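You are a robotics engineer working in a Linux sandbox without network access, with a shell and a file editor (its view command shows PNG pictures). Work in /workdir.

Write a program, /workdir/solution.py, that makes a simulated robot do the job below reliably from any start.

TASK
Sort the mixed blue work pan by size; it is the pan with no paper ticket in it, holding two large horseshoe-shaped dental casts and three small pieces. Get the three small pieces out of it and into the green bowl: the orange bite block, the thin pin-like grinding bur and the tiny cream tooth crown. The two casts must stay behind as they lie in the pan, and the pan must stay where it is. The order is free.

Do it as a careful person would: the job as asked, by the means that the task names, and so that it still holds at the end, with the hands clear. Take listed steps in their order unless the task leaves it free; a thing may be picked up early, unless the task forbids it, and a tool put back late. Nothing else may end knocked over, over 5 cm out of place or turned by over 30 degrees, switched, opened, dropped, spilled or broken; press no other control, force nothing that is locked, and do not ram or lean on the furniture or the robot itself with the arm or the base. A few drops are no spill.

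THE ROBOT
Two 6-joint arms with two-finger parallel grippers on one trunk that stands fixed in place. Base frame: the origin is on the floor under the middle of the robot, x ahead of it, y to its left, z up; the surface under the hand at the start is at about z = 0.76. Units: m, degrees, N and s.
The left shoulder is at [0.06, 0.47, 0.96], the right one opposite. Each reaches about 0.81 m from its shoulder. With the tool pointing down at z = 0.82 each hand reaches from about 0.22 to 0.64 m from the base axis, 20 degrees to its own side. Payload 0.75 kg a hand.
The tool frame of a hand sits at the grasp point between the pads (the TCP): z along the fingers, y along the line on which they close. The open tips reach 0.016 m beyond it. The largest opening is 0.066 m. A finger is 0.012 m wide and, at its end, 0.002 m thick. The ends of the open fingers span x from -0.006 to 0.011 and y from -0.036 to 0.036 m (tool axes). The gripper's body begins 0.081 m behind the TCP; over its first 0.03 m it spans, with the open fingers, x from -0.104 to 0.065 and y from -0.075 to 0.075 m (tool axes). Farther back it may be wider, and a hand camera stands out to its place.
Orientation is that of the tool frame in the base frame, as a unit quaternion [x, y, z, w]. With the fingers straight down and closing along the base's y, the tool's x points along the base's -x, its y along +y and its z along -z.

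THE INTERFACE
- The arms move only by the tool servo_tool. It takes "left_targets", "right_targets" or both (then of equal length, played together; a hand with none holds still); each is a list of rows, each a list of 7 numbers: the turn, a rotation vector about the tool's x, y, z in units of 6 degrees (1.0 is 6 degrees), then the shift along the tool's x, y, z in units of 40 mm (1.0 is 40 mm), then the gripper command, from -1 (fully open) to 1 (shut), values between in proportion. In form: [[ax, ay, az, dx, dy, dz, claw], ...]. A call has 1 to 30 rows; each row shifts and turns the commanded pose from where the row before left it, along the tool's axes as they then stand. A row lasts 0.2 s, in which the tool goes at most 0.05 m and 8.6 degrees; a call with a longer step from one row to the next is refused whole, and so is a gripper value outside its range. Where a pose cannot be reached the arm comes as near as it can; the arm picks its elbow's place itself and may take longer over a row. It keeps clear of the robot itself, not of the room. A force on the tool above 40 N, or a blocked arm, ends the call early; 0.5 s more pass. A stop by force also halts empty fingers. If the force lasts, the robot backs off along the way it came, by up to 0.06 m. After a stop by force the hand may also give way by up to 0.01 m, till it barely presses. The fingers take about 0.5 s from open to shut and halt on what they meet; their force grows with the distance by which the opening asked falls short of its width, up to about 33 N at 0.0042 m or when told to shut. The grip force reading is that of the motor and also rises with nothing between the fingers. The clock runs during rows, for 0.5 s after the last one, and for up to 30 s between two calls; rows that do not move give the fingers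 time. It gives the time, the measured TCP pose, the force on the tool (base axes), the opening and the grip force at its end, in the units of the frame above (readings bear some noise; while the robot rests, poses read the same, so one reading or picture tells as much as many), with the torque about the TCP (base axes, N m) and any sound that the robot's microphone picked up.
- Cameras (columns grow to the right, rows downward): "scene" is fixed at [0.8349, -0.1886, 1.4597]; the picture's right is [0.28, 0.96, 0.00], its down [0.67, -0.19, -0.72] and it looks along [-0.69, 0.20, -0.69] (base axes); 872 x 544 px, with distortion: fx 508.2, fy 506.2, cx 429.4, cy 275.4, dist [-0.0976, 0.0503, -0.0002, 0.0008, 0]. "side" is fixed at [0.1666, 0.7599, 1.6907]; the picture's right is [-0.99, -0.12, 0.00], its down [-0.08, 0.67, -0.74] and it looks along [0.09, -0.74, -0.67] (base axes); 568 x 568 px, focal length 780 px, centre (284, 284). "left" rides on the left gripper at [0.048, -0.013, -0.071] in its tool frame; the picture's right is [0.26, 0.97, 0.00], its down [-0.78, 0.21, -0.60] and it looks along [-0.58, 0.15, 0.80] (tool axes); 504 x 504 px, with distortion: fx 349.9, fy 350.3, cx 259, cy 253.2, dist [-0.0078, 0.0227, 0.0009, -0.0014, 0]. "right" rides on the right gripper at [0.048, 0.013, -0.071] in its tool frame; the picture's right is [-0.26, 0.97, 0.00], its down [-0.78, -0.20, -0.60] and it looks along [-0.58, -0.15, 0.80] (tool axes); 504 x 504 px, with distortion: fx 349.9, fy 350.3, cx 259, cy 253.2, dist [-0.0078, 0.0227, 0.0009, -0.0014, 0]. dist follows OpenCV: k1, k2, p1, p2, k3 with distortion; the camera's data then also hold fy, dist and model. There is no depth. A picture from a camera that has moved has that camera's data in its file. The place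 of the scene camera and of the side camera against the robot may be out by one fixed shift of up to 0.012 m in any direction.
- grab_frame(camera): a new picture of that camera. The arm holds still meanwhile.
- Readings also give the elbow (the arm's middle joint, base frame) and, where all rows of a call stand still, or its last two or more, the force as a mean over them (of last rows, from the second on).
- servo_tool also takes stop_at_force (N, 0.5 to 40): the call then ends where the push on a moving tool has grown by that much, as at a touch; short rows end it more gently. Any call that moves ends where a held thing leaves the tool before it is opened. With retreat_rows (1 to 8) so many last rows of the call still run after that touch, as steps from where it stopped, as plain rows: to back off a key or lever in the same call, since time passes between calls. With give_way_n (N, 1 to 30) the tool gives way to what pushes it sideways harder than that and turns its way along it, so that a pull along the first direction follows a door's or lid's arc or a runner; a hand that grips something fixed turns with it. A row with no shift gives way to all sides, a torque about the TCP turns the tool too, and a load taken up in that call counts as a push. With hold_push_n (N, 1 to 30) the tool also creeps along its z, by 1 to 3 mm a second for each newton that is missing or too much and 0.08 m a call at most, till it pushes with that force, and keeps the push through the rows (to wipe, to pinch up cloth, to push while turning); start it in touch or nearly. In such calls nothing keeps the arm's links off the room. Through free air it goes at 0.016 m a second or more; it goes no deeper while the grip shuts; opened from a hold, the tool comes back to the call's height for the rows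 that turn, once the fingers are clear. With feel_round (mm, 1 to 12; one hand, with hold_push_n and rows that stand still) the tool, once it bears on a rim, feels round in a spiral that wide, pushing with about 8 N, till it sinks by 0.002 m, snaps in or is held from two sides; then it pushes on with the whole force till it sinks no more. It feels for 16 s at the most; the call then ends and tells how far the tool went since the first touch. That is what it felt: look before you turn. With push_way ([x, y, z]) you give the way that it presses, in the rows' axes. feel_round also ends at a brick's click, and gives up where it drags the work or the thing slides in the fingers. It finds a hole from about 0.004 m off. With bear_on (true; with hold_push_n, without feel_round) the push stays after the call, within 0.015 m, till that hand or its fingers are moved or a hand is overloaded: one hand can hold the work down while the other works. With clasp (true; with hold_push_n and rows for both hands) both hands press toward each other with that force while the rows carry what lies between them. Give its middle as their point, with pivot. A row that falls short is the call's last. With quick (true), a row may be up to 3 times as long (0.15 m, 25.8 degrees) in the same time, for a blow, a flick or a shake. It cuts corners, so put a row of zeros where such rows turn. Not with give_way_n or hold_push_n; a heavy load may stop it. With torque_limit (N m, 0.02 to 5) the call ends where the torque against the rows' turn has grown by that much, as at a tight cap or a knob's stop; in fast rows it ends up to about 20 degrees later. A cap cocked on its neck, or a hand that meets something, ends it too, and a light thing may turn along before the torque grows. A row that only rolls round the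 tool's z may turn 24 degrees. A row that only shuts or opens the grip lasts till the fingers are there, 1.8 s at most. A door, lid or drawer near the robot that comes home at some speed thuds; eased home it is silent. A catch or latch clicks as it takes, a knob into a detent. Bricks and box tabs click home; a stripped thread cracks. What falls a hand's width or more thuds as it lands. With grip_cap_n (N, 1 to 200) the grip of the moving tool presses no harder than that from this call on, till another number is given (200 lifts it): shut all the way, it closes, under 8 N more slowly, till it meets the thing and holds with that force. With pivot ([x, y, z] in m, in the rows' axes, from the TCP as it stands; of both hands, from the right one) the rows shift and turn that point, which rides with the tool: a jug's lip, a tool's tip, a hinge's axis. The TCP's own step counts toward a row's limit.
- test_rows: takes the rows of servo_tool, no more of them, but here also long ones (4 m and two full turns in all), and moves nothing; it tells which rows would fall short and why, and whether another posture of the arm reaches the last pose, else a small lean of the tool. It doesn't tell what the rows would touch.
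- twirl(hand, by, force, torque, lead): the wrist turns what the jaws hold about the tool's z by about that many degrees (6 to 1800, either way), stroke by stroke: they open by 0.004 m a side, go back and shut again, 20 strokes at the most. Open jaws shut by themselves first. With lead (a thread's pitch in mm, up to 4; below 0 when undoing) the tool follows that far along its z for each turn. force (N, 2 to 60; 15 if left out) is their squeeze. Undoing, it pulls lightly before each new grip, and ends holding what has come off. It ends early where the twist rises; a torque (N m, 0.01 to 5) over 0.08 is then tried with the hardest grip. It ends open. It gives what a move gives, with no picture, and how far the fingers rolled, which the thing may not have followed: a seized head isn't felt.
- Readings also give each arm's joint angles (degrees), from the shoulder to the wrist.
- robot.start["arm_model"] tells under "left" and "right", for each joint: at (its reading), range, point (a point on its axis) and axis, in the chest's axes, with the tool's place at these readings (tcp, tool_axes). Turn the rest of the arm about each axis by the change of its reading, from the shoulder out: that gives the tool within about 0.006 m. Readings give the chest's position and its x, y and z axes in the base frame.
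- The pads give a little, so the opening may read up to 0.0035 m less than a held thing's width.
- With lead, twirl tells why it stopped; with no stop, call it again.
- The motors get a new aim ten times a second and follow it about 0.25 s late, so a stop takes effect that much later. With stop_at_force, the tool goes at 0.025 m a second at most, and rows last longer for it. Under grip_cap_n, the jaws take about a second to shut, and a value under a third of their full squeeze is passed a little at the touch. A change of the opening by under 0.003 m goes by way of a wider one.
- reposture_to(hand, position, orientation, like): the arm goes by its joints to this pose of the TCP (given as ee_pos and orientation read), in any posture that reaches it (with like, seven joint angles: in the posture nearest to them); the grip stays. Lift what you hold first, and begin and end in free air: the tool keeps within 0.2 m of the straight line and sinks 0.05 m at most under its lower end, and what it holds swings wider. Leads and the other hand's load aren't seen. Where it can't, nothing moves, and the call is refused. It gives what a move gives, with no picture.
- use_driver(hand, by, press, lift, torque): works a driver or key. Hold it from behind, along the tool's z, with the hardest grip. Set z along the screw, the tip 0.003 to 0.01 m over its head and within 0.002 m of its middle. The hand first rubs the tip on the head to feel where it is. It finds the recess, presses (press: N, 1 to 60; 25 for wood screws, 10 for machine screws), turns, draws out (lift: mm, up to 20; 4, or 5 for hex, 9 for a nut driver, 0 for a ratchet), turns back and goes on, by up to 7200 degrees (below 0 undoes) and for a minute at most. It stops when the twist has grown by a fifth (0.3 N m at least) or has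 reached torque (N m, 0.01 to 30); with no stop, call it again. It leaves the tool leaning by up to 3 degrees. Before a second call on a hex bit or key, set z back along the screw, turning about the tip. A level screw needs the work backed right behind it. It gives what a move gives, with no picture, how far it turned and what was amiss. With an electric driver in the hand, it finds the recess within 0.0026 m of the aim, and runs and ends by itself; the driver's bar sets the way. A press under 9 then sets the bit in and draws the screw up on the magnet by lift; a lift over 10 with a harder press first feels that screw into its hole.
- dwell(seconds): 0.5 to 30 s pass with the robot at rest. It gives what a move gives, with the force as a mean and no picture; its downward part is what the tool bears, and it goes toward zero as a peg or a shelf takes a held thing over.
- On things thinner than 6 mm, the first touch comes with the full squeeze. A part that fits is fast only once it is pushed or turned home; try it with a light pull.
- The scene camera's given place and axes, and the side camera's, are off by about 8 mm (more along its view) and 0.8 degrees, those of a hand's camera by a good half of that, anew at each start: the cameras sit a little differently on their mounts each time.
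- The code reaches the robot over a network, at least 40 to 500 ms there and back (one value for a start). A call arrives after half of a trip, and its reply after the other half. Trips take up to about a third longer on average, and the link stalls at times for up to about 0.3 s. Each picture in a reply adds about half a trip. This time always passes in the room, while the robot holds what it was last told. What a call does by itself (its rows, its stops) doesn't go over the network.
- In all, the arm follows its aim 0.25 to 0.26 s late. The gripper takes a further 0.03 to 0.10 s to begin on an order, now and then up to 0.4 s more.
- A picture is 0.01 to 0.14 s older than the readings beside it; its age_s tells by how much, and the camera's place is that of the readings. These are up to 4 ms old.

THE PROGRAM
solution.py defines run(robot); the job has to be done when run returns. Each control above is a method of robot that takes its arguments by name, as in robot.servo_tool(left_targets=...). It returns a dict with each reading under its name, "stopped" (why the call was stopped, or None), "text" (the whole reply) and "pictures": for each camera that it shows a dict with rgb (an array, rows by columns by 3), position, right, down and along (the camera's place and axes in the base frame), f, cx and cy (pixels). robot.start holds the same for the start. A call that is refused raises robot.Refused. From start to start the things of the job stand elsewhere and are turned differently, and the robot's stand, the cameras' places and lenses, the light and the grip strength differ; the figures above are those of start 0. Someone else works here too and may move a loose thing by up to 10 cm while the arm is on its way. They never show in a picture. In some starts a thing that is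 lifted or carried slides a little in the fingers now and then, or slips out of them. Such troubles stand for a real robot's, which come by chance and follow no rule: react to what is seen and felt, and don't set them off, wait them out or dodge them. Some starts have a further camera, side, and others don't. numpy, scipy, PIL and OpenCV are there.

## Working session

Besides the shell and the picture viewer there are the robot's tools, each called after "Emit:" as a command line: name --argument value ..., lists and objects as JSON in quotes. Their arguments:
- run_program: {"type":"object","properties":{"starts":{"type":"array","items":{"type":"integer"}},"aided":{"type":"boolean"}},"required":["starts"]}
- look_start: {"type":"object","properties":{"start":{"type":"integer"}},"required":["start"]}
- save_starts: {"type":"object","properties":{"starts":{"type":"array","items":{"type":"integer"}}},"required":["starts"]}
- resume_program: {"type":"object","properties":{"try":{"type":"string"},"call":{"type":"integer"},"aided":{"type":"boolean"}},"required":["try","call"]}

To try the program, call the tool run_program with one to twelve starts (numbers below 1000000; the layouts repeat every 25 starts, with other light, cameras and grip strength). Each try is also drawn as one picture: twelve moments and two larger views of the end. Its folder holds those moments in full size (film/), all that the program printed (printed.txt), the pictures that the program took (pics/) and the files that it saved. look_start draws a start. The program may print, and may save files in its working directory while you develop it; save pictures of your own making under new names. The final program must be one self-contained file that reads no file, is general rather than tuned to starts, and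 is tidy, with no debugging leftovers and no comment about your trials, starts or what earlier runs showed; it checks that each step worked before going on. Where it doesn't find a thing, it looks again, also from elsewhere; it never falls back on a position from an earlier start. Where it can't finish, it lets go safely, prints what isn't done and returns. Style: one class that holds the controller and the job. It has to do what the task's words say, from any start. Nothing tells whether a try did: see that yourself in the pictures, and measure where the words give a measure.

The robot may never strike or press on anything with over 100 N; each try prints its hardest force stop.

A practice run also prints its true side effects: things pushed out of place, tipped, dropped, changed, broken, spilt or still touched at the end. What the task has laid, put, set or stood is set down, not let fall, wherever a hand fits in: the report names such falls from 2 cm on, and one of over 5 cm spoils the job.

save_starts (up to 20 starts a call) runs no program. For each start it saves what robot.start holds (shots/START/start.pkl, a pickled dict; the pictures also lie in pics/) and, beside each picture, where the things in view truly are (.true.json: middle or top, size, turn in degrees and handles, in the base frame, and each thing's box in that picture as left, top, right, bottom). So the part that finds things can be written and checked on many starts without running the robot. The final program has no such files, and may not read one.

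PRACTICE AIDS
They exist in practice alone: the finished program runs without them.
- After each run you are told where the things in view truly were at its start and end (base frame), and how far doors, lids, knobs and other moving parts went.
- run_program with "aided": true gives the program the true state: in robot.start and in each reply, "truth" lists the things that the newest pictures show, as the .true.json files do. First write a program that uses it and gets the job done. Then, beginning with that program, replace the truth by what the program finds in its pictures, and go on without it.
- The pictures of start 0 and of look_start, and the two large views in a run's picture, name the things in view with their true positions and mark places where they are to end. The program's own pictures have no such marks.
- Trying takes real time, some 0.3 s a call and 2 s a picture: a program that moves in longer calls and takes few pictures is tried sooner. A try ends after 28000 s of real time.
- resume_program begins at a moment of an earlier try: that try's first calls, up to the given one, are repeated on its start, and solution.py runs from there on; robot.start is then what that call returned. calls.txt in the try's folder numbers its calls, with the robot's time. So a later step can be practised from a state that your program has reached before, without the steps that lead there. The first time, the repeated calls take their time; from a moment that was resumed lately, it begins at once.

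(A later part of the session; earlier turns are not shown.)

```bash
cd /workdir; cat src/p3_det.py src/p4_move.py
```

```text
    # ---- The pieces ----

    def plan_view(self, view, thing, height):
        """The picture laid flat on a level in the pan or the bowl, with a map of what it shows."""
        half = np.array([PAN_IN, PAN_FLOOR_END] if thing == "pan" else [BOWL_RADII[2]] * 2)
        x, y = np.meshgrid(*(np.arange(-h, h, CELL) for h in half))
        points = np.dstack([x, y, 0 * x + height])
        camera = self.camera_pose(view, thing)
        pixels = project(view.picture, camera, points)
        shown = sample(self.unhidden(view), pixels, 0) > 0.99
        rays = points - camera[:3, 3]
        shown &= rays @ camera[:3, 2] > 0.6 * norm(rays, axis=2)
        if thing == "pan":
            hit = pan_hit(camera[:3, 3], rays.reshape(-1, 3), PAN_RIM - 0.003).reshape(x.shape)
            bowl = cv2.dilate(cv2.erode(view.green, disc(9)), disc(14))
            shown &= (hit > 0.999) & (sample(bowl, pixels, 0) < 0.5)
        else:
            shown &= np.hypot(x, y) < half[0]
        rgb = cv2.remap(view.rgb, pixels.astype(np.float32), None, cv2.INTER_LINEAR,
                        borderMode=cv2.BORDER_REPLICATE)
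        return SimpleNamespace(rgb=rgb, shown=shown, corner=-half, eye=camera[:3, 3])

    @staticmethod
    def blobs(plan, mask):
        """The connected patches of a mask: middle, area, sides and angle of the box round each."""
        count, labels, stats, middles = cv2.connectedComponentsWithStats((mask & plan.shown).astype(np.uint8))
        rim = cv2.dilate((~plan.shown).astype(np.uint8), disc(1)) > 0
        for i in range(1, count):
            area = stats[i, cv2.CC_STAT_AREA] * CELL ** 2
            if area < 3e-6:
                continue
            inside = labels == i
            _, (a, b), angle = cv2.minAreaRect(cv2.findNonZero(inside.astype(np.uint8)))
            yield SimpleNamespace(place=plan.corner + middles[i] * CELL, area=area, inside=inside,
                                  long=(max(a, b) + 1) * CELL, short=(min(a, b) + 1) * CELL,
                                  angle=np.radians(angle + (90 if b > a else 0)),
                                  whole=not (inside & rim).any())

    def find_block(self, view, thing="pan"):
        """The orange patch that shows at the heights of both the block's foot and its top."""
        floor = PAN_FLOOR if thing == "pan" else BOWL_FLOOR
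        foot, top = (self.plan_view(view, thing, floor + z) for z in (0.001, 0.011))
        warmth = np.minimum(*((p.rgb[..., 0] - p.rgb[..., 2]) / (p.rgb[..., 0] + 20)
                              * (p.rgb[..., 0] > p.rgb[..., 1]) for p in (foot, top)))
        top.shown &= foot.shown
        peak = cv2.erode(cv2.blur(warmth * top.shown, (5, 5)), disc(6)).max()
        found = [b for b in self.blobs(top, warmth > 0.45 * peak) if 3e-4 < b.area < 20e-4]
        return max(found, key=lambda b: warmth[b.inside].sum()) if found and peak > 0.16 else None

    @staticmethod
    def not_floor(plan):
        """Where something lies on the blue floor: neither blue nor the white of its glare."""
        red, green, blue = cv2.split(plan.rgb)
        around = cv2.morphologyEx(blue, cv2.MORPH_CLOSE, disc(20))
        mask = ((red > 0.72 * blue) & (blue < 0.88 * around)) | (red > blue + 6)
        return cv2.morphologyEx(mask.astype(np.uint8), cv2.MORPH_CLOSE, disc(3)) > 0

    def find_crown(self, view):
        """Compact pale patches of the crown's size."""
        plan = self.plan_view(view, "pan", PAN_FLOOR + 0.005)
        mask = cv2.morphologyEx(self.not_floor(plan).astype(np.uint8), cv2.MORPH_OPEN, disc(3)) > 0
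        found = []
        for b in self.blobs(plan, mask):
            if 45e-6 < b.area < 240e-6 and b.short > 0.006 and b.long < min(0.022, 2 * b.short):
                inside = b.inside.astype(np.uint8)
                ring = cv2.dilate(inside, disc(16)) > cv2.dilate(inside, disc(6))
                b.merit = (plan.shown & ~mask)[ring].mean()
                found.append(b)
        return [b for b in found if b.merit > 0.6]

    def find_bur(self, view):
        """Small green heads, each with the direction in which a thin shank leaves it."""
        plan = self.plan_view(view, "pan", PAN_FLOOR + 0.0018)
        red, green, blue = cv2.split(plan.rgb)
        mask = (green - red > 0.62 * (blue - red)) & (green > red + 12) & (blue < 235)
        found = []
        for head in self.blobs(plan, mask):
            if head.area > 70e-6 or head.long > 0.016:
                continue
            angles = np.radians(np.arange(0, 360, 2))
            along = np.c_[np.cos(angles), np.sin(angles)]
            across = along[:, None, ::-1] * (-1, 1)
            line = head.place + along[:, None] * np.linspace(0.007, 0.021, 15)[:, None]
            image = np.where(plan.shown[..., None], plan.rgb, np.nan).astype(np.float32)
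            strips = [sample(image, (line + side * across - plan.corner) / CELL)
                      for side in (-0.0035, -0.0006, 0, 0.0006, 0.0035)]
            contrast = np.mean([np.minimum(norm(s - strips[0], axis=2), norm(s - strips[4], axis=2))
                                for s in strips[1:4]], 0)
            score = np.sqrt(np.nan_to_num(contrast)).mean(1) ** 2
            best = score.argmax()
            head.angle, head.merit = angles[best], score[best]
            head.place = head.place + 0.012 * along[best]
            found.append(head)
        return [head for head in found if head.merit > 20]

    def map_casts(self, view):
        """Add the large pale things in this view to the map of what the fingers must avoid."""
        plan = self.plan_view(view, "pan", CAST_HEIGHT / 2)
        red, _, blue = cv2.split(plan.rgb)
        cast = np.zeros_like(plan.shown)
        for b in self.blobs(plan, self.not_floor(plan)):
            if b.area > 3e-4 and np.median((red - blue)[b.inside] / (red[b.inside] + 20)) < 0.2:
                cast |= b.inside
        self.cast_votes = self.cast_votes + 2.0 * cast - plan.shown
        self.casts = CELL * cv2.distanceTransform((self.cast_votes <= 0).astype(np.uint8), cv2.DIST_L2, 3)

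    def sight(self, view, name):
        """Note where the view shows the piece in the pan; False if it does not show it."""
        if name == "bite block":
            block = self.find_block(view)
            found = [block] if block and block.area > 5e-4 else []
        else:
            found = sorted(self.find_bur(view) if name == "bur" else self.find_crown(view),
                           key=lambda b: -b.merit)
        known = self.spots.get(name)
        near = [b for b in found if known and norm(b.place - known.place) < 0.012]
        if near and name == "bite block" and not near[0].whole:
            return True
        if found:
            self.spots[name] = (near or found)[0]
        return bool(found)

    # ---- Moving ----

    def send(self, hand, rows, **options):
        """Play the rows; returns why they were stopped, if they were."""
        claw = float(np.clip(1 - 2 * self.arms[hand].opening / FULL_OPENING, -1, 1))
        rows = [[float(value) for value in row] + [claw] for row in rows]
        for first in range(0, len(rows), 30):
            self.reading = self.robot.servo_tool(**{hand + "_targets": rows[first:first + 30]}, **options)
            if self.reading["stopped"]:
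                return self.reading["stopped"]
        return None

    def rows_through(self, hand, commands):
        """The rows that take the commanded pose through these sets of joint angles."""
        poses, rows = [self.forward(hand, joints)[0] for joints in commands], []
        for before, after in zip(poses, poses[1:]):
            change = inv(before) @ after
            turn, shift = turn_of(change), change[:3, 3]
            parts = 1 + int(max(norm(shift) / 0.045, np.degrees(norm(turn)) / 8))
            for i in range(parts):
                along = frame(turn * i / parts)[:3, :3].T @ shift
                rows.append(np.r_[np.degrees(turn) / 6, along / 0.04] / parts)
        return rows + [np.zeros(6)]

    def move(self, hand, *targets, step=0.02, pressing=False):
        """Lead the tips in straight lines through these poses; returns why it stopped, if it did.

        Friction holds each joint still within a band round its command, so the command of a joint
        that turns back first jumps across that band. When pressing, the command only goes on from
        where it is, so that a push builds up."""
        arm, error = self.arms[hand], self.state[STATE[hand + " arm"]]
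        start = joints = self.read_joints(hand)
        here = self.tips(hand)
        to_tool = inv(here) @ self.forward(hand, joints + error)[0]
        slack, way = arm.slack, np.zeros(6)
        commands, run = [joints + SAG + slack], np.zeros(6)
        for target in targets:
            turn, shift = turn_of(inv(here) @ target), target[:3, 3] - here[:3, 3]
            parts = 1 + int(max(norm(shift) / step, np.degrees(norm(turn)) / (300 * step)))
            for share in np.arange(1, parts + 1) / parts:
                pose = placed(here @ frame(turn * share), here[:3, 3] + share * shift)
                pose = self.leaned(hand, pose, MOST_STRETCH + 0.01)
                wanted = self.inverse(hand, pose @ to_tool, joints + error) - error
                moving = abs(wanted - joints) > np.radians(0.04)
                turning = moving & (np.sign(wanted - joints) != way)
                way = np.where(moving, np.sign(wanted - joints), way)
                run = np.where(turning, 0, run) + abs(wanted - joints)
                if not pressing:
                    slack = np.where(moving, way * arm.band, slack)
                    if turning.any() and share * parts < 1.5:
                        commands.append(joints + SAG + slack)
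                joints = wanted
                commands.append(joints + SAG + slack)
            here = pose

        stopped = self.send(hand, self.rows_through(hand, commands))
        if stopped:
            arm.slack, arm.way = -SAG, np.zeros(6)
            return stopped
        short = joints - self.read_joints(hand)
        arm.slack = slack + short
        if not pressing:
            free = (run > np.radians(0.8)) & (abs(short) < 0.5 * run)
            came_back = free & (way == -arm.way)
            arm.band = np.clip(arm.band + 0.35 * came_back * way * short, 0.5 * DEAD_BAND, 2 * DEAD_BAND)
            arm.slack = np.where(free, way * arm.band, arm.slack)
            arm.way = np.where(free, way, arm.way * (way != -arm.way))
        return None

    def go(self, hand, *targets, step=0.02, within=0.004):
        """Move through the poses and correct until the tips are at the last one; True if they are."""
        for attempt in range(5):
            stopped = self.move(hand, *targets, step=step)
            if not self.still_holds(hand):
                return False
            tips = self.tips(hand)[:3, 3]
            if stopped:
                ends = [tips] + [target[:3, 3] for target in targets]
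                detours = [norm(tips - a) + norm(b - tips) - norm(b - a) for a, b in zip(ends[1:], ends[2:])]
                if detours and min(detours) < 0.01:
                    targets = targets[1 + int(np.argmin(detours)):]
                step = min(step, 0.01)
            elif norm(tips - targets[-1][:3, 3]) < within:
                return True
            else:
                targets = targets[-1:]
        return norm(tips - targets[-1][:3, 3]) < 2 * within

    def touch_down(self, hand, deepest):
        """Lower the tips in small steps until they no longer sink; True if they met something."""
        held_back = 0.0
        for _ in range(16):
            tips = self.tips(hand)
            if tips[2, 3] < deepest or self.move(hand, frame(shift=(0, 0, -0.0015)) @ tips, pressing=True):
                return False
            sunk = tips[2, 3] - self.tips(hand)[2, 3]
            held_back = max(0.0, held_back + 0.0015 - sunk)
            if held_back > 0.003 and sunk < 0.0006:
                return True
        return False

    def grip(self, hand, opening, force=200):
        """Set the fingers and wait for them; returns the opening and the force that they read."""
        self.arms[hand].opening = opening
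        self.send(hand, [np.zeros(6)] * (5 if opening == 0 else 3), grip_cap_n=force)
        return self.reading[hand + "_grip_width"], self.reading[hand + "_grip_force"]

    # ---- Choosing poses ----

    @staticmethod
    def gripper_points(hand, opening):
        """Points on the lower faces of the gripper, counted from the point between its tips."""
        points = [(x * (0.005 + 0.025 * up) + 0.004 * (1 - up), side * (opening / 2 + 0.002 + out * 0.04 * up),
                   TIP[2] - 0.096 * up)
                  for up in np.linspace(0, 1, 9) for x in (-1, 0, 1) for side in (-1, 1) for out in (0, 1)]
        camera = 0.013 if hand == "right" else -0.013
        points += product((0.042, 0.052, 0.062), camera + np.array([-0.014, 0, 0.014]), (-0.062, -0.081))
        points += product(np.linspace(-0.03, 0.03, 5), np.linspace(-0.075, 0.075, 11), [-0.081])
        points += product(np.linspace(-0.104, -0.04, 6), np.linspace(-0.04, 0.04, 5), [-0.085])
        return np.array(points) - TIP

    def clearance(self, points):
        """The distance of each point from the pan's walls, the bowl's wall and the casts."""
        def distance(beside, above):
            return np.hypot(beside.clip(0), above.clip(0)) + np.maximum(beside, above).clip(None, 0)

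        x, y, z = np.moveaxis(apply(inv(self.frame_of("pan", self.state)), points), -1, 0)
        wall = np.maximum(abs(x) - (PAN_IN + PAN_RIM) / 2, abs(y) - PAN_END + 0.001)
        nearest = distance(abs(wall) - (PAN_RIM - PAN_IN) / 2, z - pan_wall_height(y))
        if self.casts is not None:
            rows, columns = self.casts.shape
            beside = self.casts[((y + PAN_FLOOR_END) / CELL).astype(int).clip(0, rows - 1),
                                ((x + PAN_IN) / CELL).astype(int).clip(0, columns - 1)]
            nearest = np.minimum(nearest, distance(np.where(wall < 0, beside, 1), z - CAST_HEIGHT))
        x, y, z = np.moveaxis(apply(inv(self.frame_of("bowl", self.state)), points), -1, 0)
        radius = np.hypot(x, y)
        beside = np.maximum(np.interp(z, BOWL_HEIGHTS, BOWL_RADII) - radius, radius - BOWL_RIM)
        return np.minimum(nearest, distance(beside, z - BOWL_HEIGHT))

    def best_pose(self, hand, positions, yaws, yaw_costs, opening, roll):
        """Of the positions, yaws and some leans, the pose that best keeps the gripper clear, the
        arm bent and the tool upright. Returns it with its cost and its clearance."""
        pitches, rolls = np.arange(-30, 31, 5), np.arange(-12, 13, 3)
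        chosen = np.array(list(product(range(len(positions)), range(len(yaws)), pitches, rolls)))
        place, turn, pitch, lean = chosen.T
        angles = np.c_[np.asarray(yaws)[turn], np.radians(pitch), np.radians(lean)]
        poses = np.tile(np.eye(4), (len(chosen), 1, 1))
        poses[:, :3, :3] = Rotation.from_euler("ZYX", angles).as_matrix() @ DOWN[:3, :3]
        poses[:, :3, 3] = np.asarray(positions)[place]

        outwards = poses[:, :2, 3] - self.arms[hand].shoulder[:2]
        twist = abs((angles[:, 0] - np.arctan2(outwards[:, 1], outwards[:, 0]) + np.pi) % (2 * np.pi) - np.pi)
        stretch = self.stretch(hand, poses)
        cost = (np.asarray(yaw_costs)[turn] + (pitch / 16) ** 2 + (lean / roll) ** 2 + (twist / 1.8) ** 2
                + ((stretch - EASY_STRETCH).clip(0) / 0.03) ** 2
                + 100 * (stretch > MOST_STRETCH) + 100 * (twist > np.radians(150)))
        cost += (norm(poses[:, :3, 3] - positions[0], axis=1) / 0.01) ** 2
        few = np.argsort(cost)[:1500]
        points = self.gripper_points(hand, opening) @ poses[few, :3, :3].transpose(0, 2, 1)
        room = self.clearance(points + poses[few, None, :3, 3]).min(1)
        cost = cost[few] + ((0.013 - room).clip(0) / 0.004) ** 2
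        best = cost.argmin()
        return SimpleNamespace(hand=hand, pose=poses[few[best]], cost=cost[best], room=room[best])

    def grasp_pose(self, name, hand, like):
        """The pose, turned like the given one, in which the open fingers straddle the piece."""
        piece = PIECES[name]
        middle = apply(self.frame_of("pan", self.state), (*self.spots[name].place, PAN_FLOOR + piece.size[2] / 2))
        lowest = (self.gripper_points(hand, piece.opening) @ like[2, :3]).min()
        return placed(like, middle + like[:3, 2] * (piece.tips - lowest - piece.size[2] / 2) / like[2, 2])

    def plan_grasp(self, name, hand):
        piece = PIECES[name]
        if piece.skew is None:
            yaws, costs = np.radians(np.arange(0, 360, 15)), np.zeros(24)
        else:
            skews = np.tile(np.linspace(-2, 2, 7), 2)
            yaws = (self.state[2] + self.spots[name].angle + np.radians(piece.skew * skews)
                    + np.repeat([0, np.pi], 7))
            costs = skews ** 2
        position = self.grasp_pose(name, hand, DOWN)[:3, 3]
        return self.best_pose(hand, [position], yaws, costs, piece.opening, piece.roll)

    def release_pose(self, name, hand, view):
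        """The pose in which the held piece is just over the bowl's floor, or over what lies there."""
        piece, bowl = PIECES[name], self.frame_of("bowl", self.state)
        middle, support = np.zeros(2), BOWL_FLOOR
        if "bite block" in self.delivered:
            support += PIECES["bite block"].size[2]
            block = self.block_in_bowl
            if block is not None:
                along = np.array([np.cos(block.angle), np.sin(block.angle)])
                middle = block.place + along * (0.008 if name == "bur" else -0.008)
        elif "crown" in self.delivered:
            support += PIECES["crown"].size[2]
        shifts = [(0, 0)] + [(r * np.cos(a), r * np.sin(a)) for r in (0.005, 0.01)
                             for a in np.radians(np.arange(0, 360, 60))]
        positions = apply(bowl, [(*(middle + shift), support + 0.004) for shift in shifts])
        turns = np.array([0, -0.4, 0.4, -0.8, 0.8])
        pose = self.best_pose(hand, positions, self.yaw_of(self.tips(hand)) + turns, 2 * turns ** 2,
                              piece.size[1] + RELEASE_GAP, 7).pose
        points = np.vstack([self.gripper_points(hand, piece.size[1] + RELEASE_GAP)[:12], self.arms[hand].load])
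        x, y, z = apply(inv(bowl) @ pose, points).T
        under = np.maximum(np.interp(np.hypot(x, y), BOWL_RADII, BOWL_HEIGHTS), support)
        return raised(pose, (under - z).max() + 0.002)

    @staticmethod
    def yaw_of(pose):
        return np.arctan2(-pose[1, 0], -pose[0, 0])

    def turning_to(self, hand, target):
        """Poses that lead to the target, turning the way that does not wind up the wrist."""
        here, twists = self.tips(hand), []
        for pose in (here, target):
            x, y = pose[:2, 3] - self.arms[hand].shoulder[:2]
            twists.append((self.yaw_of(pose) - np.arctan2(y, x) + np.pi) % (2 * np.pi) - np.pi)
        if abs(twists[1] - twists[0]) < 2:
            return [target]
        halfway = frame((0, 0, self.yaw_of(here) + (twists[1] - twists[0]) / 2)) @ DOWN
        return [self.aloft(hand, (here[:3, 3] + target[:3, 3]) / 2, halfway), target]

    def aloft(self, hand, position, like):
        """A pose in free air, turned like the given one but leaned as far as the reach asks."""
        return self.leaned(hand, placed(like, position), (EASY_STRETCH + MOST_STRETCH) / 2)

    def over_bowl(self, height):
        return apply(self.frame_of("bowl", self.state), (0, 0, height))

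    def gate(self, near):
        """The point over the pan's middle part through which to go to or from a place in it."""
        pan = self.frame_of("pan", self.state)
        x, y, _ = apply(inv(pan), near)
        return apply(pan, (np.clip(x, -0.015, 0.015), np.clip(y, -0.04, 0.04), CARRY_HEIGHT))

    def facing_pan(self, hand):
        """Upright, with the hand's camera looking across the pan and away from the shoulder."""
        pan = self.frame_of("pan", self.state)
        behind = apply(inv(pan), self.arms[hand].shoulder)[0] < 0
        return pan @ frame((0, 0, 0 if behind else np.pi)) @ DOWN
```

```bash
cd /workdir; cat src/p5_job.py; cat dev/hook.py; cat dev/viz.py dev/mont.py dev/ed.py
```

```text
    # ---- The job ----

    def rise(self, hand):
        """Bring the tips up out of the pan or the bowl, if they are down in one."""
        tips = self.tips(hand)
        depth = TABLE + CARRY_HEIGHT - tips[2, 3]
        if depth < 0.012:
            return True
        x, y, z = apply(inv(self.frame_of("pan", self.state)), tips[:3, 3])
        if abs(x) > PAN_OUT or abs(y) > PAN_END:
            return self.go(hand, raised(tips, depth), step=0.015)
        gate = self.aloft(hand, self.gate(tips[:3, 3]), tips)
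        return self.go(hand, raised(tips, max(0, HOVER + 0.01 - z)), gate, step=0.015)

    def park(self, hand):
        """Draw the hand back towards the robot, then down and to its own side."""
        self.rise(hand)
        tips = self.tips(hand)
        if hand == self.working_hand:
            back = self.aloft(hand, self.over_bowl(CARRY_HEIGHT + 0.01), tips)
            self.working_hand = None
        else:
            back = frame(shift=(-0.04, 0, 0)) @ tips
        self.go(hand, back, placed(back, (*back[:2, 3], TABLE + PARK_HEIGHT)), step=0.03, within=0.015)
        rest = placed(DOWN, (0.21, 0.72 * self.arms[hand].shoulder[1], TABLE + PARK_HEIGHT))
        self.go(hand, *self.turning_to(hand, rest), step=0.035, within=0.015)

    def bring(self, hand):
        """Park the other hand, and bring this one over the bowl, where it finds its bearings."""
        if hand == self.working_hand:
            return
        if self.working_hand:
            self.park(self.working_hand)
        arm = self.arms[hand]
        if arm.empty is None:
            arm.empty = self.grip(hand, 0)
        arm.opening = FULL_OPENING
        self.working_hand = hand
        for _ in range(3):
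            entry = self.aloft(hand, self.over_bowl(ENTRY_HEIGHT), self.facing_pan(hand))
            self.go(hand, *self.turning_to(hand, entry), step=0.03, within=0.008)
            self.look(hand)
            if norm(self.over_bowl(ENTRY_HEIGHT) - self.tips(hand)[:3, 3]) < 0.035:
                break

    def fly_to(self, hand, position, like):
        self.rise(hand)
        return self.go(hand, *self.turning_to(hand, self.aloft(hand, position, like)), step=0.025, within=0.006)

    def search_pan(self, hand, name):
        """Look into the pan, from several sides if need be, until the piece is seen."""
        self.arms[hand].opening = FULL_OPENING
        for turn, shift in ((0, (0, 0, 0)), (0, (-0.035, -0.03, 0.01)), (-1.3, (0, 0, 0)),
                            (1.3, (0, -0.03, 0)), (0, (0.025, -0.07, 0))):
            position = self.gate(self.over_bowl(0)) + self.frame_of("pan", self.state)[:3, :3] @ shift
            self.fly_to(hand, position, frame((0, 0, turn)) @ self.facing_pan(hand))
            view = self.look(hand)
            self.map_casts(view)
            seen = [n for n in PIECES if n not in self.delivered and self.sight(view, n)]
            if name in seen:
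                return True
        return False

    def still_holds(self, hand):
        """False if the fingers are meant to hold a piece and read as if shut on nothing."""
        arm = self.arms[hand]
        if not arm.holds:
            return True
        width, force = self.reading[hand + "_grip_width"], self.reading[hand + "_grip_force"]
        if arm.holds == "bur":
            return width < 0.006 and (width - arm.empty[0]) / 0.0006 + (force - arm.empty[1]) / 7 > 0.8
        return 0.3 < width / PIECES[arm.holds].size[1] < 1.6

    def line_up(self, name, hand, like, height):
        """Hold the tips at this height over the piece, by sight; False if it is not where it was."""
        for _ in range(4):
            before = self.grasp_pose(name, hand, like)
            self.go(hand, raised(before, height), step=0.015, within=0.0025)
            if not self.sight(self.look(hand), name):
                return False
            target = self.grasp_pose(name, hand, like)
            if norm(target[:2, 3] - before[:2, 3]) > 0.015:
                return False
            if norm(target[:2, 3] - self.tips(hand)[:2, 3]) < (0.005 if height > 0.03 else 0.003):
                break
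        return True

    def pick(self, name, hand):
        """Take the piece and lift it off the pan's floor; True if it is in the fingers."""
        piece, arm = PIECES[name], self.arms[hand]
        grasp = self.plan_grasp(name, hand)
        if grasp.cost > 100 or grasp.room < -0.002:
            return False
        arm.opening = piece.opening
        self.fly_to(hand, self.gate(grasp.pose[:3, 3]), grasp.pose)
        if not all(self.line_up(name, hand, grasp.pose, height) for height in (HOVER, piece.size[2] + 0.005)):
            return False

        target = self.grasp_pose(name, hand, grasp.pose)
        if name == "bur":
            self.go(hand, raised(target, 0.004), step=0.004, within=0.002)
            if not self.touch_down(hand, target[2, 3] - 0.008):
                return False
        else:
            self.move(hand, raised(target, 0.004), step=0.005)
            self.move(hand, target, step=0.004)
        self.grip(hand, 0, piece.force)
        self.loosen("pan", (0.002, 0.002, 0.01))

        tips, spot = self.tips(hand), self.spots[name]
        arm.holds = name
        box = np.array(list(product((-0.5, 0.5), (-0.5, 0.5), (0, 1)))) * piece.size
        lying = self.frame_of("pan", self.state) @ frame((0, 0, spot.angle), (*spot.place, PAN_FLOOR))
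        arm.load = apply(inv(tips) @ lying, box)
        return self.still_holds(hand) and self.go(hand, raised(tips, HOVER), step=0.012, within=0.008)

    def put(self, name, hand):
        """Carry the held piece over to the bowl and set it down there; True if it was let go there."""
        arm = self.arms[hand]
        like = self.tips(hand)
        way = (self.gate(like[:3, 3]), self.over_bowl(CARRY_HEIGHT))
        self.go(hand, *(self.aloft(hand, position, like) for position in way), within=0.008)
        target = None
        for _ in range(4):
            if not self.still_holds(hand):
                return False
            view = self.look(hand)
            target = self.release_pose(name, hand, view)
            above = raised(target, TABLE + CARRY_HEIGHT - target[2, 3])
            near = norm(above[:3, 3] - self.tips(hand)[:3, 3]) < 0.02
            self.go(hand, above)
            if near:
                break
        if not self.go(hand, raised(target, 0.02), step=0.015, within=0.003) and not self.still_holds(hand):
            return False
        self.move(hand, raised(target, 0.004), step=0.006)
        self.move(hand, target, step=0.004)
        if not self.still_holds(hand):
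            return False
        arm.holds = None
        self.grip(hand, self.reading[hand + "_grip_width"] + RELEASE_GAP + 0.002, PIECES[name].force)
        self.loosen("bowl", (0.002, 0.002))
        self.go(hand, raised(target, 0.025), step=0.008, within=0.008)
        return True

    def check_bowl(self, name, hand):
        """Look into the bowl from above; True if the piece is seen there."""
        tips = self.tips(hand)
        self.arms[hand].opening = 0.03
        self.go(hand, raised(tips, TABLE + 0.07 - tips[2, 3]), step=0.015, within=0.008)
        view = self.look(hand)
        self.block_in_bowl = self.find_block(view, "bowl") or self.block_in_bowl
        return True

    def transfer(self, name):
        """One try at getting the piece from the pan into the bowl."""
        if name not in self.spots and not self.search_pan(self.working_hand, name):
            return False
        costs = {hand: self.plan_grasp(name, hand).cost + 4 * (hand != self.working_hand) for hand in HANDS}
        hand = min(costs, key=costs.get)
        if hand != self.working_hand:
            self.bring(hand)
            if not self.search_pan(hand, name):
                return False
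        done = self.pick(name, hand) and self.put(name, hand)
        self.arms[hand].holds = None
        del self.spots[name]
        if not done:
            self.grip(hand, PIECES[name].opening)
        return done and self.check_bowl(name, hand)

    def sort(self):
        for hand in HANDS:
            self.park(hand)
        if not self.survey_bench(["pan", "bowl"]):
            return
        gate = placed(DOWN, self.gate(self.over_bowl(0)))
        self.bring(min(HANDS, key=lambda hand: self.stretch(hand, gate)))
        for _, name in product(range(TRIES), PIECES):
            if name not in self.delivered and self.transfer(name):
                self.delivered.append(name)

    def run(self):
        try:
            self.sort()
        except self.robot.Refused as refusal:
            print("The robot refused a call:", refusal)
        if self.working_hand:
            self.park(self.working_hand)
        missing = [name for name in PIECES if name not in self.delivered]
        print("Not in the bowl: " + ", ".join(missing) if missing else "All three pieces are in the bowl.")


def run(robot):
    PanSorter(robot).run()


# ======== development hooks (not in the final program) ========
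import pickle, time, traceback
USE_TRUTH = True
np.set_printoptions(precision=1, suppress=True, linewidth=200, floatmode='fixed', sign=' ')
class Spy:
    def __init__(s, r): s.r = r; s.start = r.start; s.Refused = r.Refused; s.log = []; s.truth = {}; s.job = None; s.note(r.start); s.lines = []
    def note(s, o):
        for t in o.get('truth') or []: s.truth[t['name']] = t
    def __getattr__(s, name):
        def call(**kw):
            o = getattr(s.r, name)(**kw); s.note(o); j = s.job
            e = {k: v for k, v in o.items() if k != 'pictures'}
            if o.get('pictures'): e['pictures'] = {c: dict(p, rgb=cv2.imencode('.png', p['rgb'])[1]) for c, p in o['pictures'].items()}
            s.log.append(dict(call=name, kw=kw, o=e, stack=[f.name for f in traceback.extract_stack() if hasattr(PanSorter, f.name)], state=j.state.copy(), cov=j.covariance.copy(), holds={h: a.holds for h, a in j.arms.items()}, delivered=list(j.delivered)))
            if o.get('stopped'): j.say('STOP', o['stopped'][:160])
            if 'sound' in o.get('text', '').lower(): j.say('SOUND', [l for l in o['text'].split('\n') if 'sound' in l.lower()])
            return o
        return call
NAMES = {'bite block': 'bite block', 'bur': 'grinding bur', 'crown': 'porcelain crown'}
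class Dev(PanSorter):
    def say(s, *a): s.robot.lines.append(f"{len(s.robot.log):3d} {s.reading['time_s']:5.1f} " + ' '.join(map(str, a)))
    def true_spot(s, name):
        T = s.robot.truth
        if NAMES[name] not in T or 'blue work pan' not in T: return None
        P = T['blue work pan']; Tp = frame((0, 0, np.radians(P['yaw'])), (*P['centre'][:2], TABLE)); t = T[NAMES[name]]
        return SimpleNamespace(place=apply(inv(Tp), t['centre'])[:2], angle=np.radians(t['yaw'] - P['yaw'] + (90 if name == 'bur' else 0)), whole=True, z=t['centre'][2])
    def move(s, hand, *targets, **kw):
        r = super().move(hand, *targets, **kw); a = s.arms[hand]; t = s.tips(hand)
        s.say('  mv', hand[0], s.robot.log[-1]['stack'][-4:-1][0] if 0 else '/'.join(n for n in s.robot.log[-1]['stack'] if n not in ('run', 'sort', 'transfer', 'move', 'send')), 'z%.1f' % ((t[2, 3] - TABLE) * 1e3), 'err', (t[:3, 3] - targets[-1][:3, 3]) * 1e3, 'rot%.1f' % np.degrees(norm(turn_of(inv(t) @ targets[-1]))), 'F', np.round(s.reading[hand + '_ft_force']).astype(int), 'w', s.reading[hand + '_grip_width'])
        s.robot.log[-1].update(target=targets[-1], band=a.band.copy(), slack=a.slack.copy(), way=a.way.copy())
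        return r
    def look(s, hand):
        v = super().look(hand); s.say('  look', {k: (int(a), b) for k, (a, b) in v.support.items()}); 
        [e for e in s.robot.log if e['kw'].get('camera') == hand][-1].update(after=s.state.copy(), reading={k: x for k, x in s.reading.items() if k != 'pictures'})
        return v
    def sight(s, view, name):
        r = super().sight(view, name); t = s.true_spot(name)
        s.say('  sight', name, r, r and s.spots[name].place * 1e3, 'err', r and t and (s.spots[name].place - t.place) * 1e3)
        if USE_TRUTH and t and (not r or norm(s.spots[name].place - t.place) > .006) and abs(t.place[0]) < PAN_IN:
            s.say('TRUTH USED', name); s.spots[name] = t; r = True
        return r
    def plan_grasp(s, name, hand):
        g = super().plan_grasp(name, hand)
        if g.cost < 100: s.say('  plan', name, hand, Rotation.from_matrix(g.pose[:3, :3] @ DOWN[:3, :3]).as_euler('ZYX', degrees=True).round(), 'cost %.1f room %.0f st %.3f' % (g.cost, g.room * 1e3, s.stretch(hand, g.pose)))
        return g
def traced(name):
    def f(s, *a, **k):
        r = getattr(PanSorter, name)(s, *a, **k); s.say(name.upper(), *[x for x in a if isinstance(x, (str, float, list))], '->', r); return r
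    setattr(Dev, name, f)
for _n in ('survey_bench', 'pick', 'put', 'check_bowl', 'search_pan', 'touch_down', 'grip', 'bring'): traced(_n)
def run(robot):
    spy = Spy(robot); job = Dev(spy); spy.job = job
    try: job.run()
    except Exception: print(traceback.format_exc()[-900:])
    finally:
        open('trace.txt', 'w').write('\n'.join(spy.lines) + '\n')
        start = dict(robot.start, pictures={c: dict(p, rgb=cv2.imencode('.png', p['rgb'])[1]) for c, p in robot.start['pictures'].items()})
        pickle.dump(dict(start=start, log=spy.log), open('log.pkl', 'wb'))
        print('t', job.reading['time_s'], 'calls', len(spy.log), [l[10:60] for l in spy.lines if 'False' in l and l[10] != ' ' or 'STOP' in l or 'TRUTH' in l][:8])
from core import *
def overlay(j,v,gamma=.8):
    im=(255*(v.picture['rgb'][:,:,::-1]/255.)**gamma).astype(np.uint8).copy();free=j.unhidden(v)
    c=cv2.findContours((free<.5).astype(np.uint8),cv2.RETR_LIST,cv2.CHAIN_APPROX_SIMPLE)[0];cv2.drawContours(im,c,-1,(160,160,160),1)
    for e in j.pan_edges(v,j.state,free)+j.bowl_edges(v,j.state,free)+(j.finger_edges(v,j.state) if v.camera in HANDS else []):
        for u in e.pixels: cv2.circle(im,tuple(int(a+.5) for a in u),1,(0,0,255) if e.outline else (255,0,255),-1)
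        if len(e.points):
            j.match(e,4)
            for u in e.pixels: cv2.circle(im,tuple(int(a+.5) for a in u),1,(0,255,255),-1)
    return im
import sys,cv2,numpy as np
def mont(files,cols,scale=1.0,out='dev/m.png',labels=None):
    ims=[cv2.imread(f) if isinstance(f,str) else f for f in files]
    ims=[cv2.resize(i,None,fx=scale,fy=scale,interpolation=cv2.INTER_AREA if scale<1 else cv2.INTER_CUBIC) for i in ims]
    h=max(i.shape[0] for i in ims);w=max(i.shape[1] for i in ims)
    rows=(len(ims)+cols-1)//cols
    M=np.zeros((rows*h,cols*w,3),np.uint8)
    for k,i in enumerate(ims):
        r,c=divmod(k,cols);M[r*h:r*h+i.shape[0],c*w:c*w+i.shape[1]]=i
        if labels: cv2.putText(M,str(labels[k]),(c*w+4,r*h+16),0,0.5,(0,255,255),1)
    cv2.imwrite(out,M)
if __name__=='__main__':
    mont(sys.argv[4:],int(sys.argv[1]),float(sys.argv[2]),sys.argv[3],labels=[f.split('/')[-1] if 'shots' not in f else f.split('/')[1] for f in sys.argv[4:]])
def sub(f,a,b,n=1):
    s=open(f).read(); assert s.count(a)>=1,('missing',a[:60]); assert n!=1 or s.count(a)==1,('multi',a[:60]); open(f,'w').write(s.replace(a,b))
def cut(f,a,b,new):
    """replace from marker a up to (not including) marker b (None = end)"""
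    s=open(f).read(); i=s.index(a); j=len(s) if b is None else s.index(b,i+1); open(f,'w').write(s[:i]+new+s[j:])
```

```bash
cd /workdir; cat runs/005_start1/trace.txt | cut -c1-170; ls runs/005_start1; cat dev/common.py
```

```text
  1   2.6   mv l park/go z160.7 err [-1.3  0.2  0.7] rot0.3 F [ 1  0  6] w 0.0661
  2   5.1   mv l park/go z163.3 err [ 0.7 -0.6  3.3] rot1.1 F [ 9 -9 -2] w 0.0661
  3   7.7   mv r park/go z162.0 err [-1.0  0.6  2.0] rot0.5 F [ 2  2  7] w 0.0662
  4  10.6   mv r park/go z163.0 err [ 0.8 -0.9  3.0] rot1.4 F [ 9  9  0] w 0.0662
  6  10.6 SURVEY_BENCH ['pan', 'bowl'] -> True
  7  15.7 GRIP left -> (0.0, 26.5)
  8  18.8   mv l bring/go z137.5 err [ 3.4 -1.9 -2.5] rot0.6 F [-6 14 -2] w 0.066
  9  18.8   look {'pan': (57, 58), 'bowl': (37, 37)}
  9  18.8 BRING left -> None
 10  22.6   mv l search_pan/fly_to/go z105.8 err [-1.1 -1.3  0.8] rot0.6 F [-14  14  -2] w 0.066
 11  22.6   look {'pan': (27, 27), 'bowl': (0, 0)}
 11  22.6   sight bite block True [ 0.5  0.6] err [-0.5  0.6]
 11  22.6   sight bur True [-11.5  55.2] err [ 1.5  0.2]
 11  22.6   sight crown True [ -0.4 100.9] err [-0.4  0.9]
 11  22.6 SEARCH_PAN left bite block -> True
 11  22.6   plan bite block left [-90.0  -5.0  -0.0] cost 0.2 room 15 st 0.890
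 11  22.6   plan bite block right [ 90.0 -15.0  -3.0] cost 2.8 room 11 st 0.936
 11  22.6   plan bite block left [-90.0  -5.0  -0.0] cost 0.2 room 15 st 0.890
 12  29.5   mv l pick/fly_to/go z104.4 err [-2.5 -1.9 -0.6] rot0.7 F [-13  17  -1] w 0.0461
 13  31.6   mv l pick/line_up/go z47.0 err [ 1.7 -2.4  1.6] rot0.4 F [ 2 -3  6] w 0.0461
 14  33.2   mv l pick/line_up/go z41.7 err [ 0.2  1.0 -3.8] rot0.3 F [ 10 -13  -2] w 0.0461
 15  34.7   mv l pick/line_up/go z44.1 err [ 0.7  1.3 -1.4] rot0.3 F [-6  6 -4] w 0.0461
 16  34.7   look {'pan': (44, 45), 'bowl': (0, 0)}
 16  34.7   sight bite block True [ 0.2  1.4] err [-0.8  1.4]
 17  37.9   mv l pick/line_up/go z23.3 err [ 0.4 -0.1  0.8] rot0.4 F [ 3 -3  6] w 0.0461
 18  37.9   look {'pan': (35, 36), 'bowl': (0, 0)}
 18  37.9   sight bite block True [-0.0  1.4] err [-1.0  1.4]
 19  41.3   mv l pick z8.8 err [ 0.2 -0.0 -0.6] rot0.2 F [ 0  1  6] w 0.0461
 20  42.9   mv l pick z3.0 err [-0.5  2.1 -2.5] rot0.5 F [-8 10  4] w 0.0461
 21  45.9 GRIP left -> (0.0253, 12.3)
 22  48.0   mv l pick/go z31.9 err [ -2.4   4.1 -11.1] rot1.6 F [ 3 -2 -9] w 0.0253
 23  49.7   mv l pick/go z40.4 err [-0.5  0.7 -2.5] rot0.3 F [ 13 -15  -6] w 0.0253
 23  49.7 PICK bite block left -> True
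 24  53.6   mv l put/go z110.3 err [ 2.8 -0.1  5.3] rot1.0 F [  8 -16  -3] w 0.0253
 25  53.6   look {'pan': (30, 30), 'bowl': (17, 28)}
 26  56.4   mv l put/go z107.2 err [ 2.5  0.7  2.2] rot0.5 F [-6 14 -1] w 0.0253
 27  58.7   mv l put/go z33.9 err [-0.5 -0.7 -0.0] rot0.3 F [ 2 -2  5] w 0.0253
 28  60.7   mv l put z15.7 err [-3.2  2.2 -2.2] rot0.9 F [-4  5  5] w 0.0253
 29  62.4   mv l put z14.4 err [-0.0 -2.2  0.5] rot0.5 F [ 0  0  6] w 0.0253
 30  64.9 GRIP left 0.0373 -> (0.0371, 0.0)
 31  67.1   mv l put/go z38.7 err [-1.5 -0.8 -0.3] rot0.4 F [ -1  -2 -10] w 0.0371
 31  67.1 PUT bite block left -> True
 32  69.0   mv l check_bowl/go z70.0 err [ 0.6  0.6 -0.0] rot0.4 F [ 1 -2 -9] w 0.0304
 33  69.0   look {'pan': (28, 29), 'bowl': (10, 10)}
 33  69.0 CHECK_BOWL bite block left -> True
 33  69.0   plan bur left [-3.0  5.0  0.0] cost 0.3 room 14 st 0.855
 33  69.0   plan bur right [-159.0   30.0   -3.0] cost 25.7 room -3 st 0.930
 33  69.0   plan bur left [-3.0  5.0  0.0] cost 0.3 room 14 st 0.855
 34  72.9   mv l pick/fly_to/rise/go z105.4 err [-0.5  0.0  0.4] rot0.3 F [ 0 -1 -9] w 0.0165
 35  76.6   mv l pick/fly_to/go z103.0 err [-2.5 -1.5 -2.0] rot0.7 F [-14  15  -1] w 0.0165
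 36  78.9   mv l pick/line_up/go z44.8 err [ 0.7  0.7  1.3] rot0.1 F [ 0 -1  5] w 0.0165
 37  78.9   look {'pan': (1, 2), 'bowl': (0, 0)}
 37  78.9   sight bur True [-13.0  55.1] err [ 2.0  0.4]
 38  82.1   mv l pick/line_up/go z9.8 err [ 1.3  0.3 -1.7] rot0.2 F [ 2 -4  5] w 0.0165
 39  82.1   look {'pan': (0, 0), 'bowl': (0, 0)}
 39  82.1   sight bur True [-13.4  55.0] err [ 1.6  0.2]
 40  84.5   mv l pick/go z7.3 err [ 0.0  0.1 -0.1] rot0.3 F [ 3 -3  4] w 0.0165
 41  85.8   mv l pick/touch_down z6.9 err [ 0.0 -0.2  1.1] rot0.1 F [-1  1  6] w 0.0165
 42  87.1   mv l pick/touch_down z5.2 err [-0.3  0.2 -0.3] rot0.1 F [-1  3  4] w 0.0165
 43  88.3   mv l pick/touch_down z3.7 err [ 0.2 -0.3  0.1] rot0.1 F [ 0  1  4] w 0.0165
 44  89.6   mv l pick/touch_down z3.3 err [-0.1  0.0  1.1] rot0.0 F [-2  4  7] w 0.0166
 45  90.9   mv l pick/touch_down z3.3 err [ 0.0 -0.1  1.5] rot0.0 F [-3  5 10] w 0.0166
 45  90.9 TOUCH_DOWN left 0.7554357787137382 -> True
 46  93.0 GRIP left -> (0.0008, 32.6)
 47  95.2   mv l pick/go z41.3 err [-1.3  0.2 -2.1] rot0.5 F [ 4 -4 -9] w 0.0008
 47  95.2 PICK bur left -> True
 48  99.0   mv l put/go z105.9 err [ 0.7  0.6  0.9] rot0.9 F [ 10 -16  -3] w 0.0008
 49  99.0   look {'pan': (6, 7), 'bowl': (25, 25)}
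 50 101.7   mv l put/go z105.7 err [ 2.7  1.5  0.7] rot0.5 F [  9 -14  -3] w 0.0008
 51 104.0   mv l put/go z43.9 err [ 0.1 -0.6  1.4] rot0.1 F [ 3 -2  5] w 0.0008
 52 105.9   mv l put z25.6 err [-0.8  0.5 -0.9] rot0.3 F [ 1 -2  6] w 0.0008
 53 107.4   mv l put z22.8 err [-0.3 -0.2  0.4] rot0.3 F [ 0 -1  6] w 0.0008
 54 109.9 GRIP left 0.0128 -> (0.0131, 0.0)
 55 112.0   mv l put/go z46.3 err [-1.0  0.5 -1.2] rot0.2 F [  0  -1 -10] w 0.0131
 55 112.0 PUT bur left -> True
 56 113.9   mv l check_bowl/go z70.0 err [ 0.1  0.6 -0.0] rot0.3 F [ 0 -1 -9] w 0.0299
 57 113.9   look {'pan': (0, 0), 'bowl': (11, 11)}
 57 113.9 CHECK_BOWL bur left -> True
 57 113.9   plan crown left [-45.0   0.0   0.0] cost 0.0 room 13 st 0.796
 57 113.9   plan crown left [-45.0   0.0   0.0] cost 0.0 room 13 st 0.796
 58 117.7   mv l pick/fly_to/rise/go z105.7 err [-0.4  0.4  0.7] rot0.4 F [ 1 -1 -9] w 0.0251
 59 120.2   mv l pick/fly_to/go z103.9 err [ 1.3  0.1 -1.1] rot0.2 F [-14  16  -2] w 0.0251
 60 122.7   mv l pick/line_up/go z42.2 err [-2.5 -1.6 -2.8] rot0.4 F [ 13 -16  -5] w 0.0251
 61 124.3   mv l pick/line_up/go z44.5 err [ 0.6  1.0 -0.5] rot0.3 F [ 10 -10  -5] w 0.0251
 62 124.3   look {'pan': (10, 10), 'bowl': (0, 0)}
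 62 124.3   sight crown False False err False
 62 124.3 TRUTH USED crown
 63 127.3   mv l pick/line_up/go z20.5 err [-0.1  0.9  0.5] rot0.5 F [ 3 -1  6] w 0.0251
 64 127.3   look {'pan': (0, 0), 'bowl': (0, 0)}
 64 127.3   sight crown False False err False
 64 127.3 TRUTH USED crown
 65 130.2   mv l pick z6.8 err [-1.1  1.2 -2.2] rot0.7 F [-10  10   5] w 0.0251
 66 131.7   mv l pick z4.2 err [-1.6  2.3 -0.8] rot0.5 F [ 2 -2  4] w 0.0251
 67 134.7 GRIP left -> (0.0106, 13.8)
 68 136.8   mv l pick/go z48.0 err [ 0.3 -0.5  4.7] rot0.1 F [  0   0 -10] w 0.0105
 68 136.8 PICK crown left -> True
 69 140.9   mv l put/go z105.3 err [ 1.1  1.2  0.3] rot0.5 F [  9 -15  -4] w 0.0105
 70 140.9   look {'pan': (30, 30), 'bowl': (25, 25)}
 71 143.9   mv l put/go z105.2 err [ 0.9  0.4  0.2] rot0.2 F [  8 -16  -3] w 0.0105
 72 146.2   mv l put/go z42.4 err [ 1.2  0.7  0.3] rot0.2 F [ 0 -2  6] w 0.0105
 73 148.1   mv l put z26.4 err [ 1.2  0.5  0.3] rot0.0 F [ 1 -2  6] w 0.0105
 74 149.8   mv l put z21.4 err [ 1.7  0.3 -0.7] rot0.6 F [ 2 -3  6] w 0.0105
 75 152.2 GRIP left 0.0225 -> (0.0226, 0.0)
 76 154.3   mv l put/go z47.4 err [ 0.6 -1.3  0.3] rot0.5 F [-1  0 -9] w 0.0226
 76 154.3 PUT crown left -> True
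 77 156.1   mv l check_bowl/go z70.4 err [ 1.0  0.7  0.4] rot0.4 F [ 1  0 -9] w 0.0297
 78 156.1   look {'pan': (39, 42), 'bowl': (8, 8)}
 78 156.1 CHECK_BOWL crown left -> True
 79 159.1   mv l park/rise/go z105.2 err [-0.2 -0.6  0.2] rot0.0 F [ 1 -1 -9] w 0.0297
 80 161.1   mv l park/go z161.0 err [ 2.5  2.1  1.0] rot0.4 F [ 0 -3 -9] w 0.0297
 81 164.2   mv l park/go z159.8 err [-0.1  2.1 -0.2] rot0.9 F [ 7 -9 -1] w 0.0297
calls.txt
film
film.png
log.pkl
pics
printed.txt
solution.py
trace.txt
import json,glob,pickle,os,numpy as np,cv2
def load(s):
    d=pickle.load(open(f'/workdir/shots/{s}/start.pkl','rb'))
    tr={c:json.load(open(f'/workdir/shots/{s}/pics/000_{c}.true.json'))['things'] for c in d['pictures']}
    return d,tr
def allthings(tr):
    th={}
    for c in tr:
        for t in tr[c]: th[t['name'] if t['name'] not in('dental cast',) else t['name']+str(t['centre'])]=t
    return th
def KD(p):
    return np.array([[p['f'],0,p['cx']],[0,p.get('fy',p['f']),p['cy']],[0,0,1.]]),np.array(p.get('dist',np.zeros(5)),float)
def RT(p):
    R=np.array([p['right'],p['down'],p['along']],float).T
    u,s,v=np.linalg.svd(R); return u@v,np.array(p['position'],float)
def proj(p,X,R=None,t=None):
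    K,D=KD(p)
    if R is None: R,t=RT(p)
    Xc=(np.atleast_2d(X)-t)@R
    return cv2.projectPoints(Xc.astype(float),np.zeros(3),np.zeros(3),K,D)[0][:,0]
```

```bash
cd /workdir; ls runs/005_start1/pics | grep png | tr '\n' ' '; python dev/mont.py 4 0.75 dev/m1.png $(ls runs/005_start1/pics/*left.png | tail -16)
```

```text
000_left.png 000_right.png 000_scene.png 000_side.png 007_scene.png 008_side.png 012_left.png 014_left.png 020_left.png 023_left.png 033_left.png 043_left.png 049_left.png 051_left.png 064_left.png 074_left.png 080_left.png 083_left.png 090_left.png 100_left.png 
```

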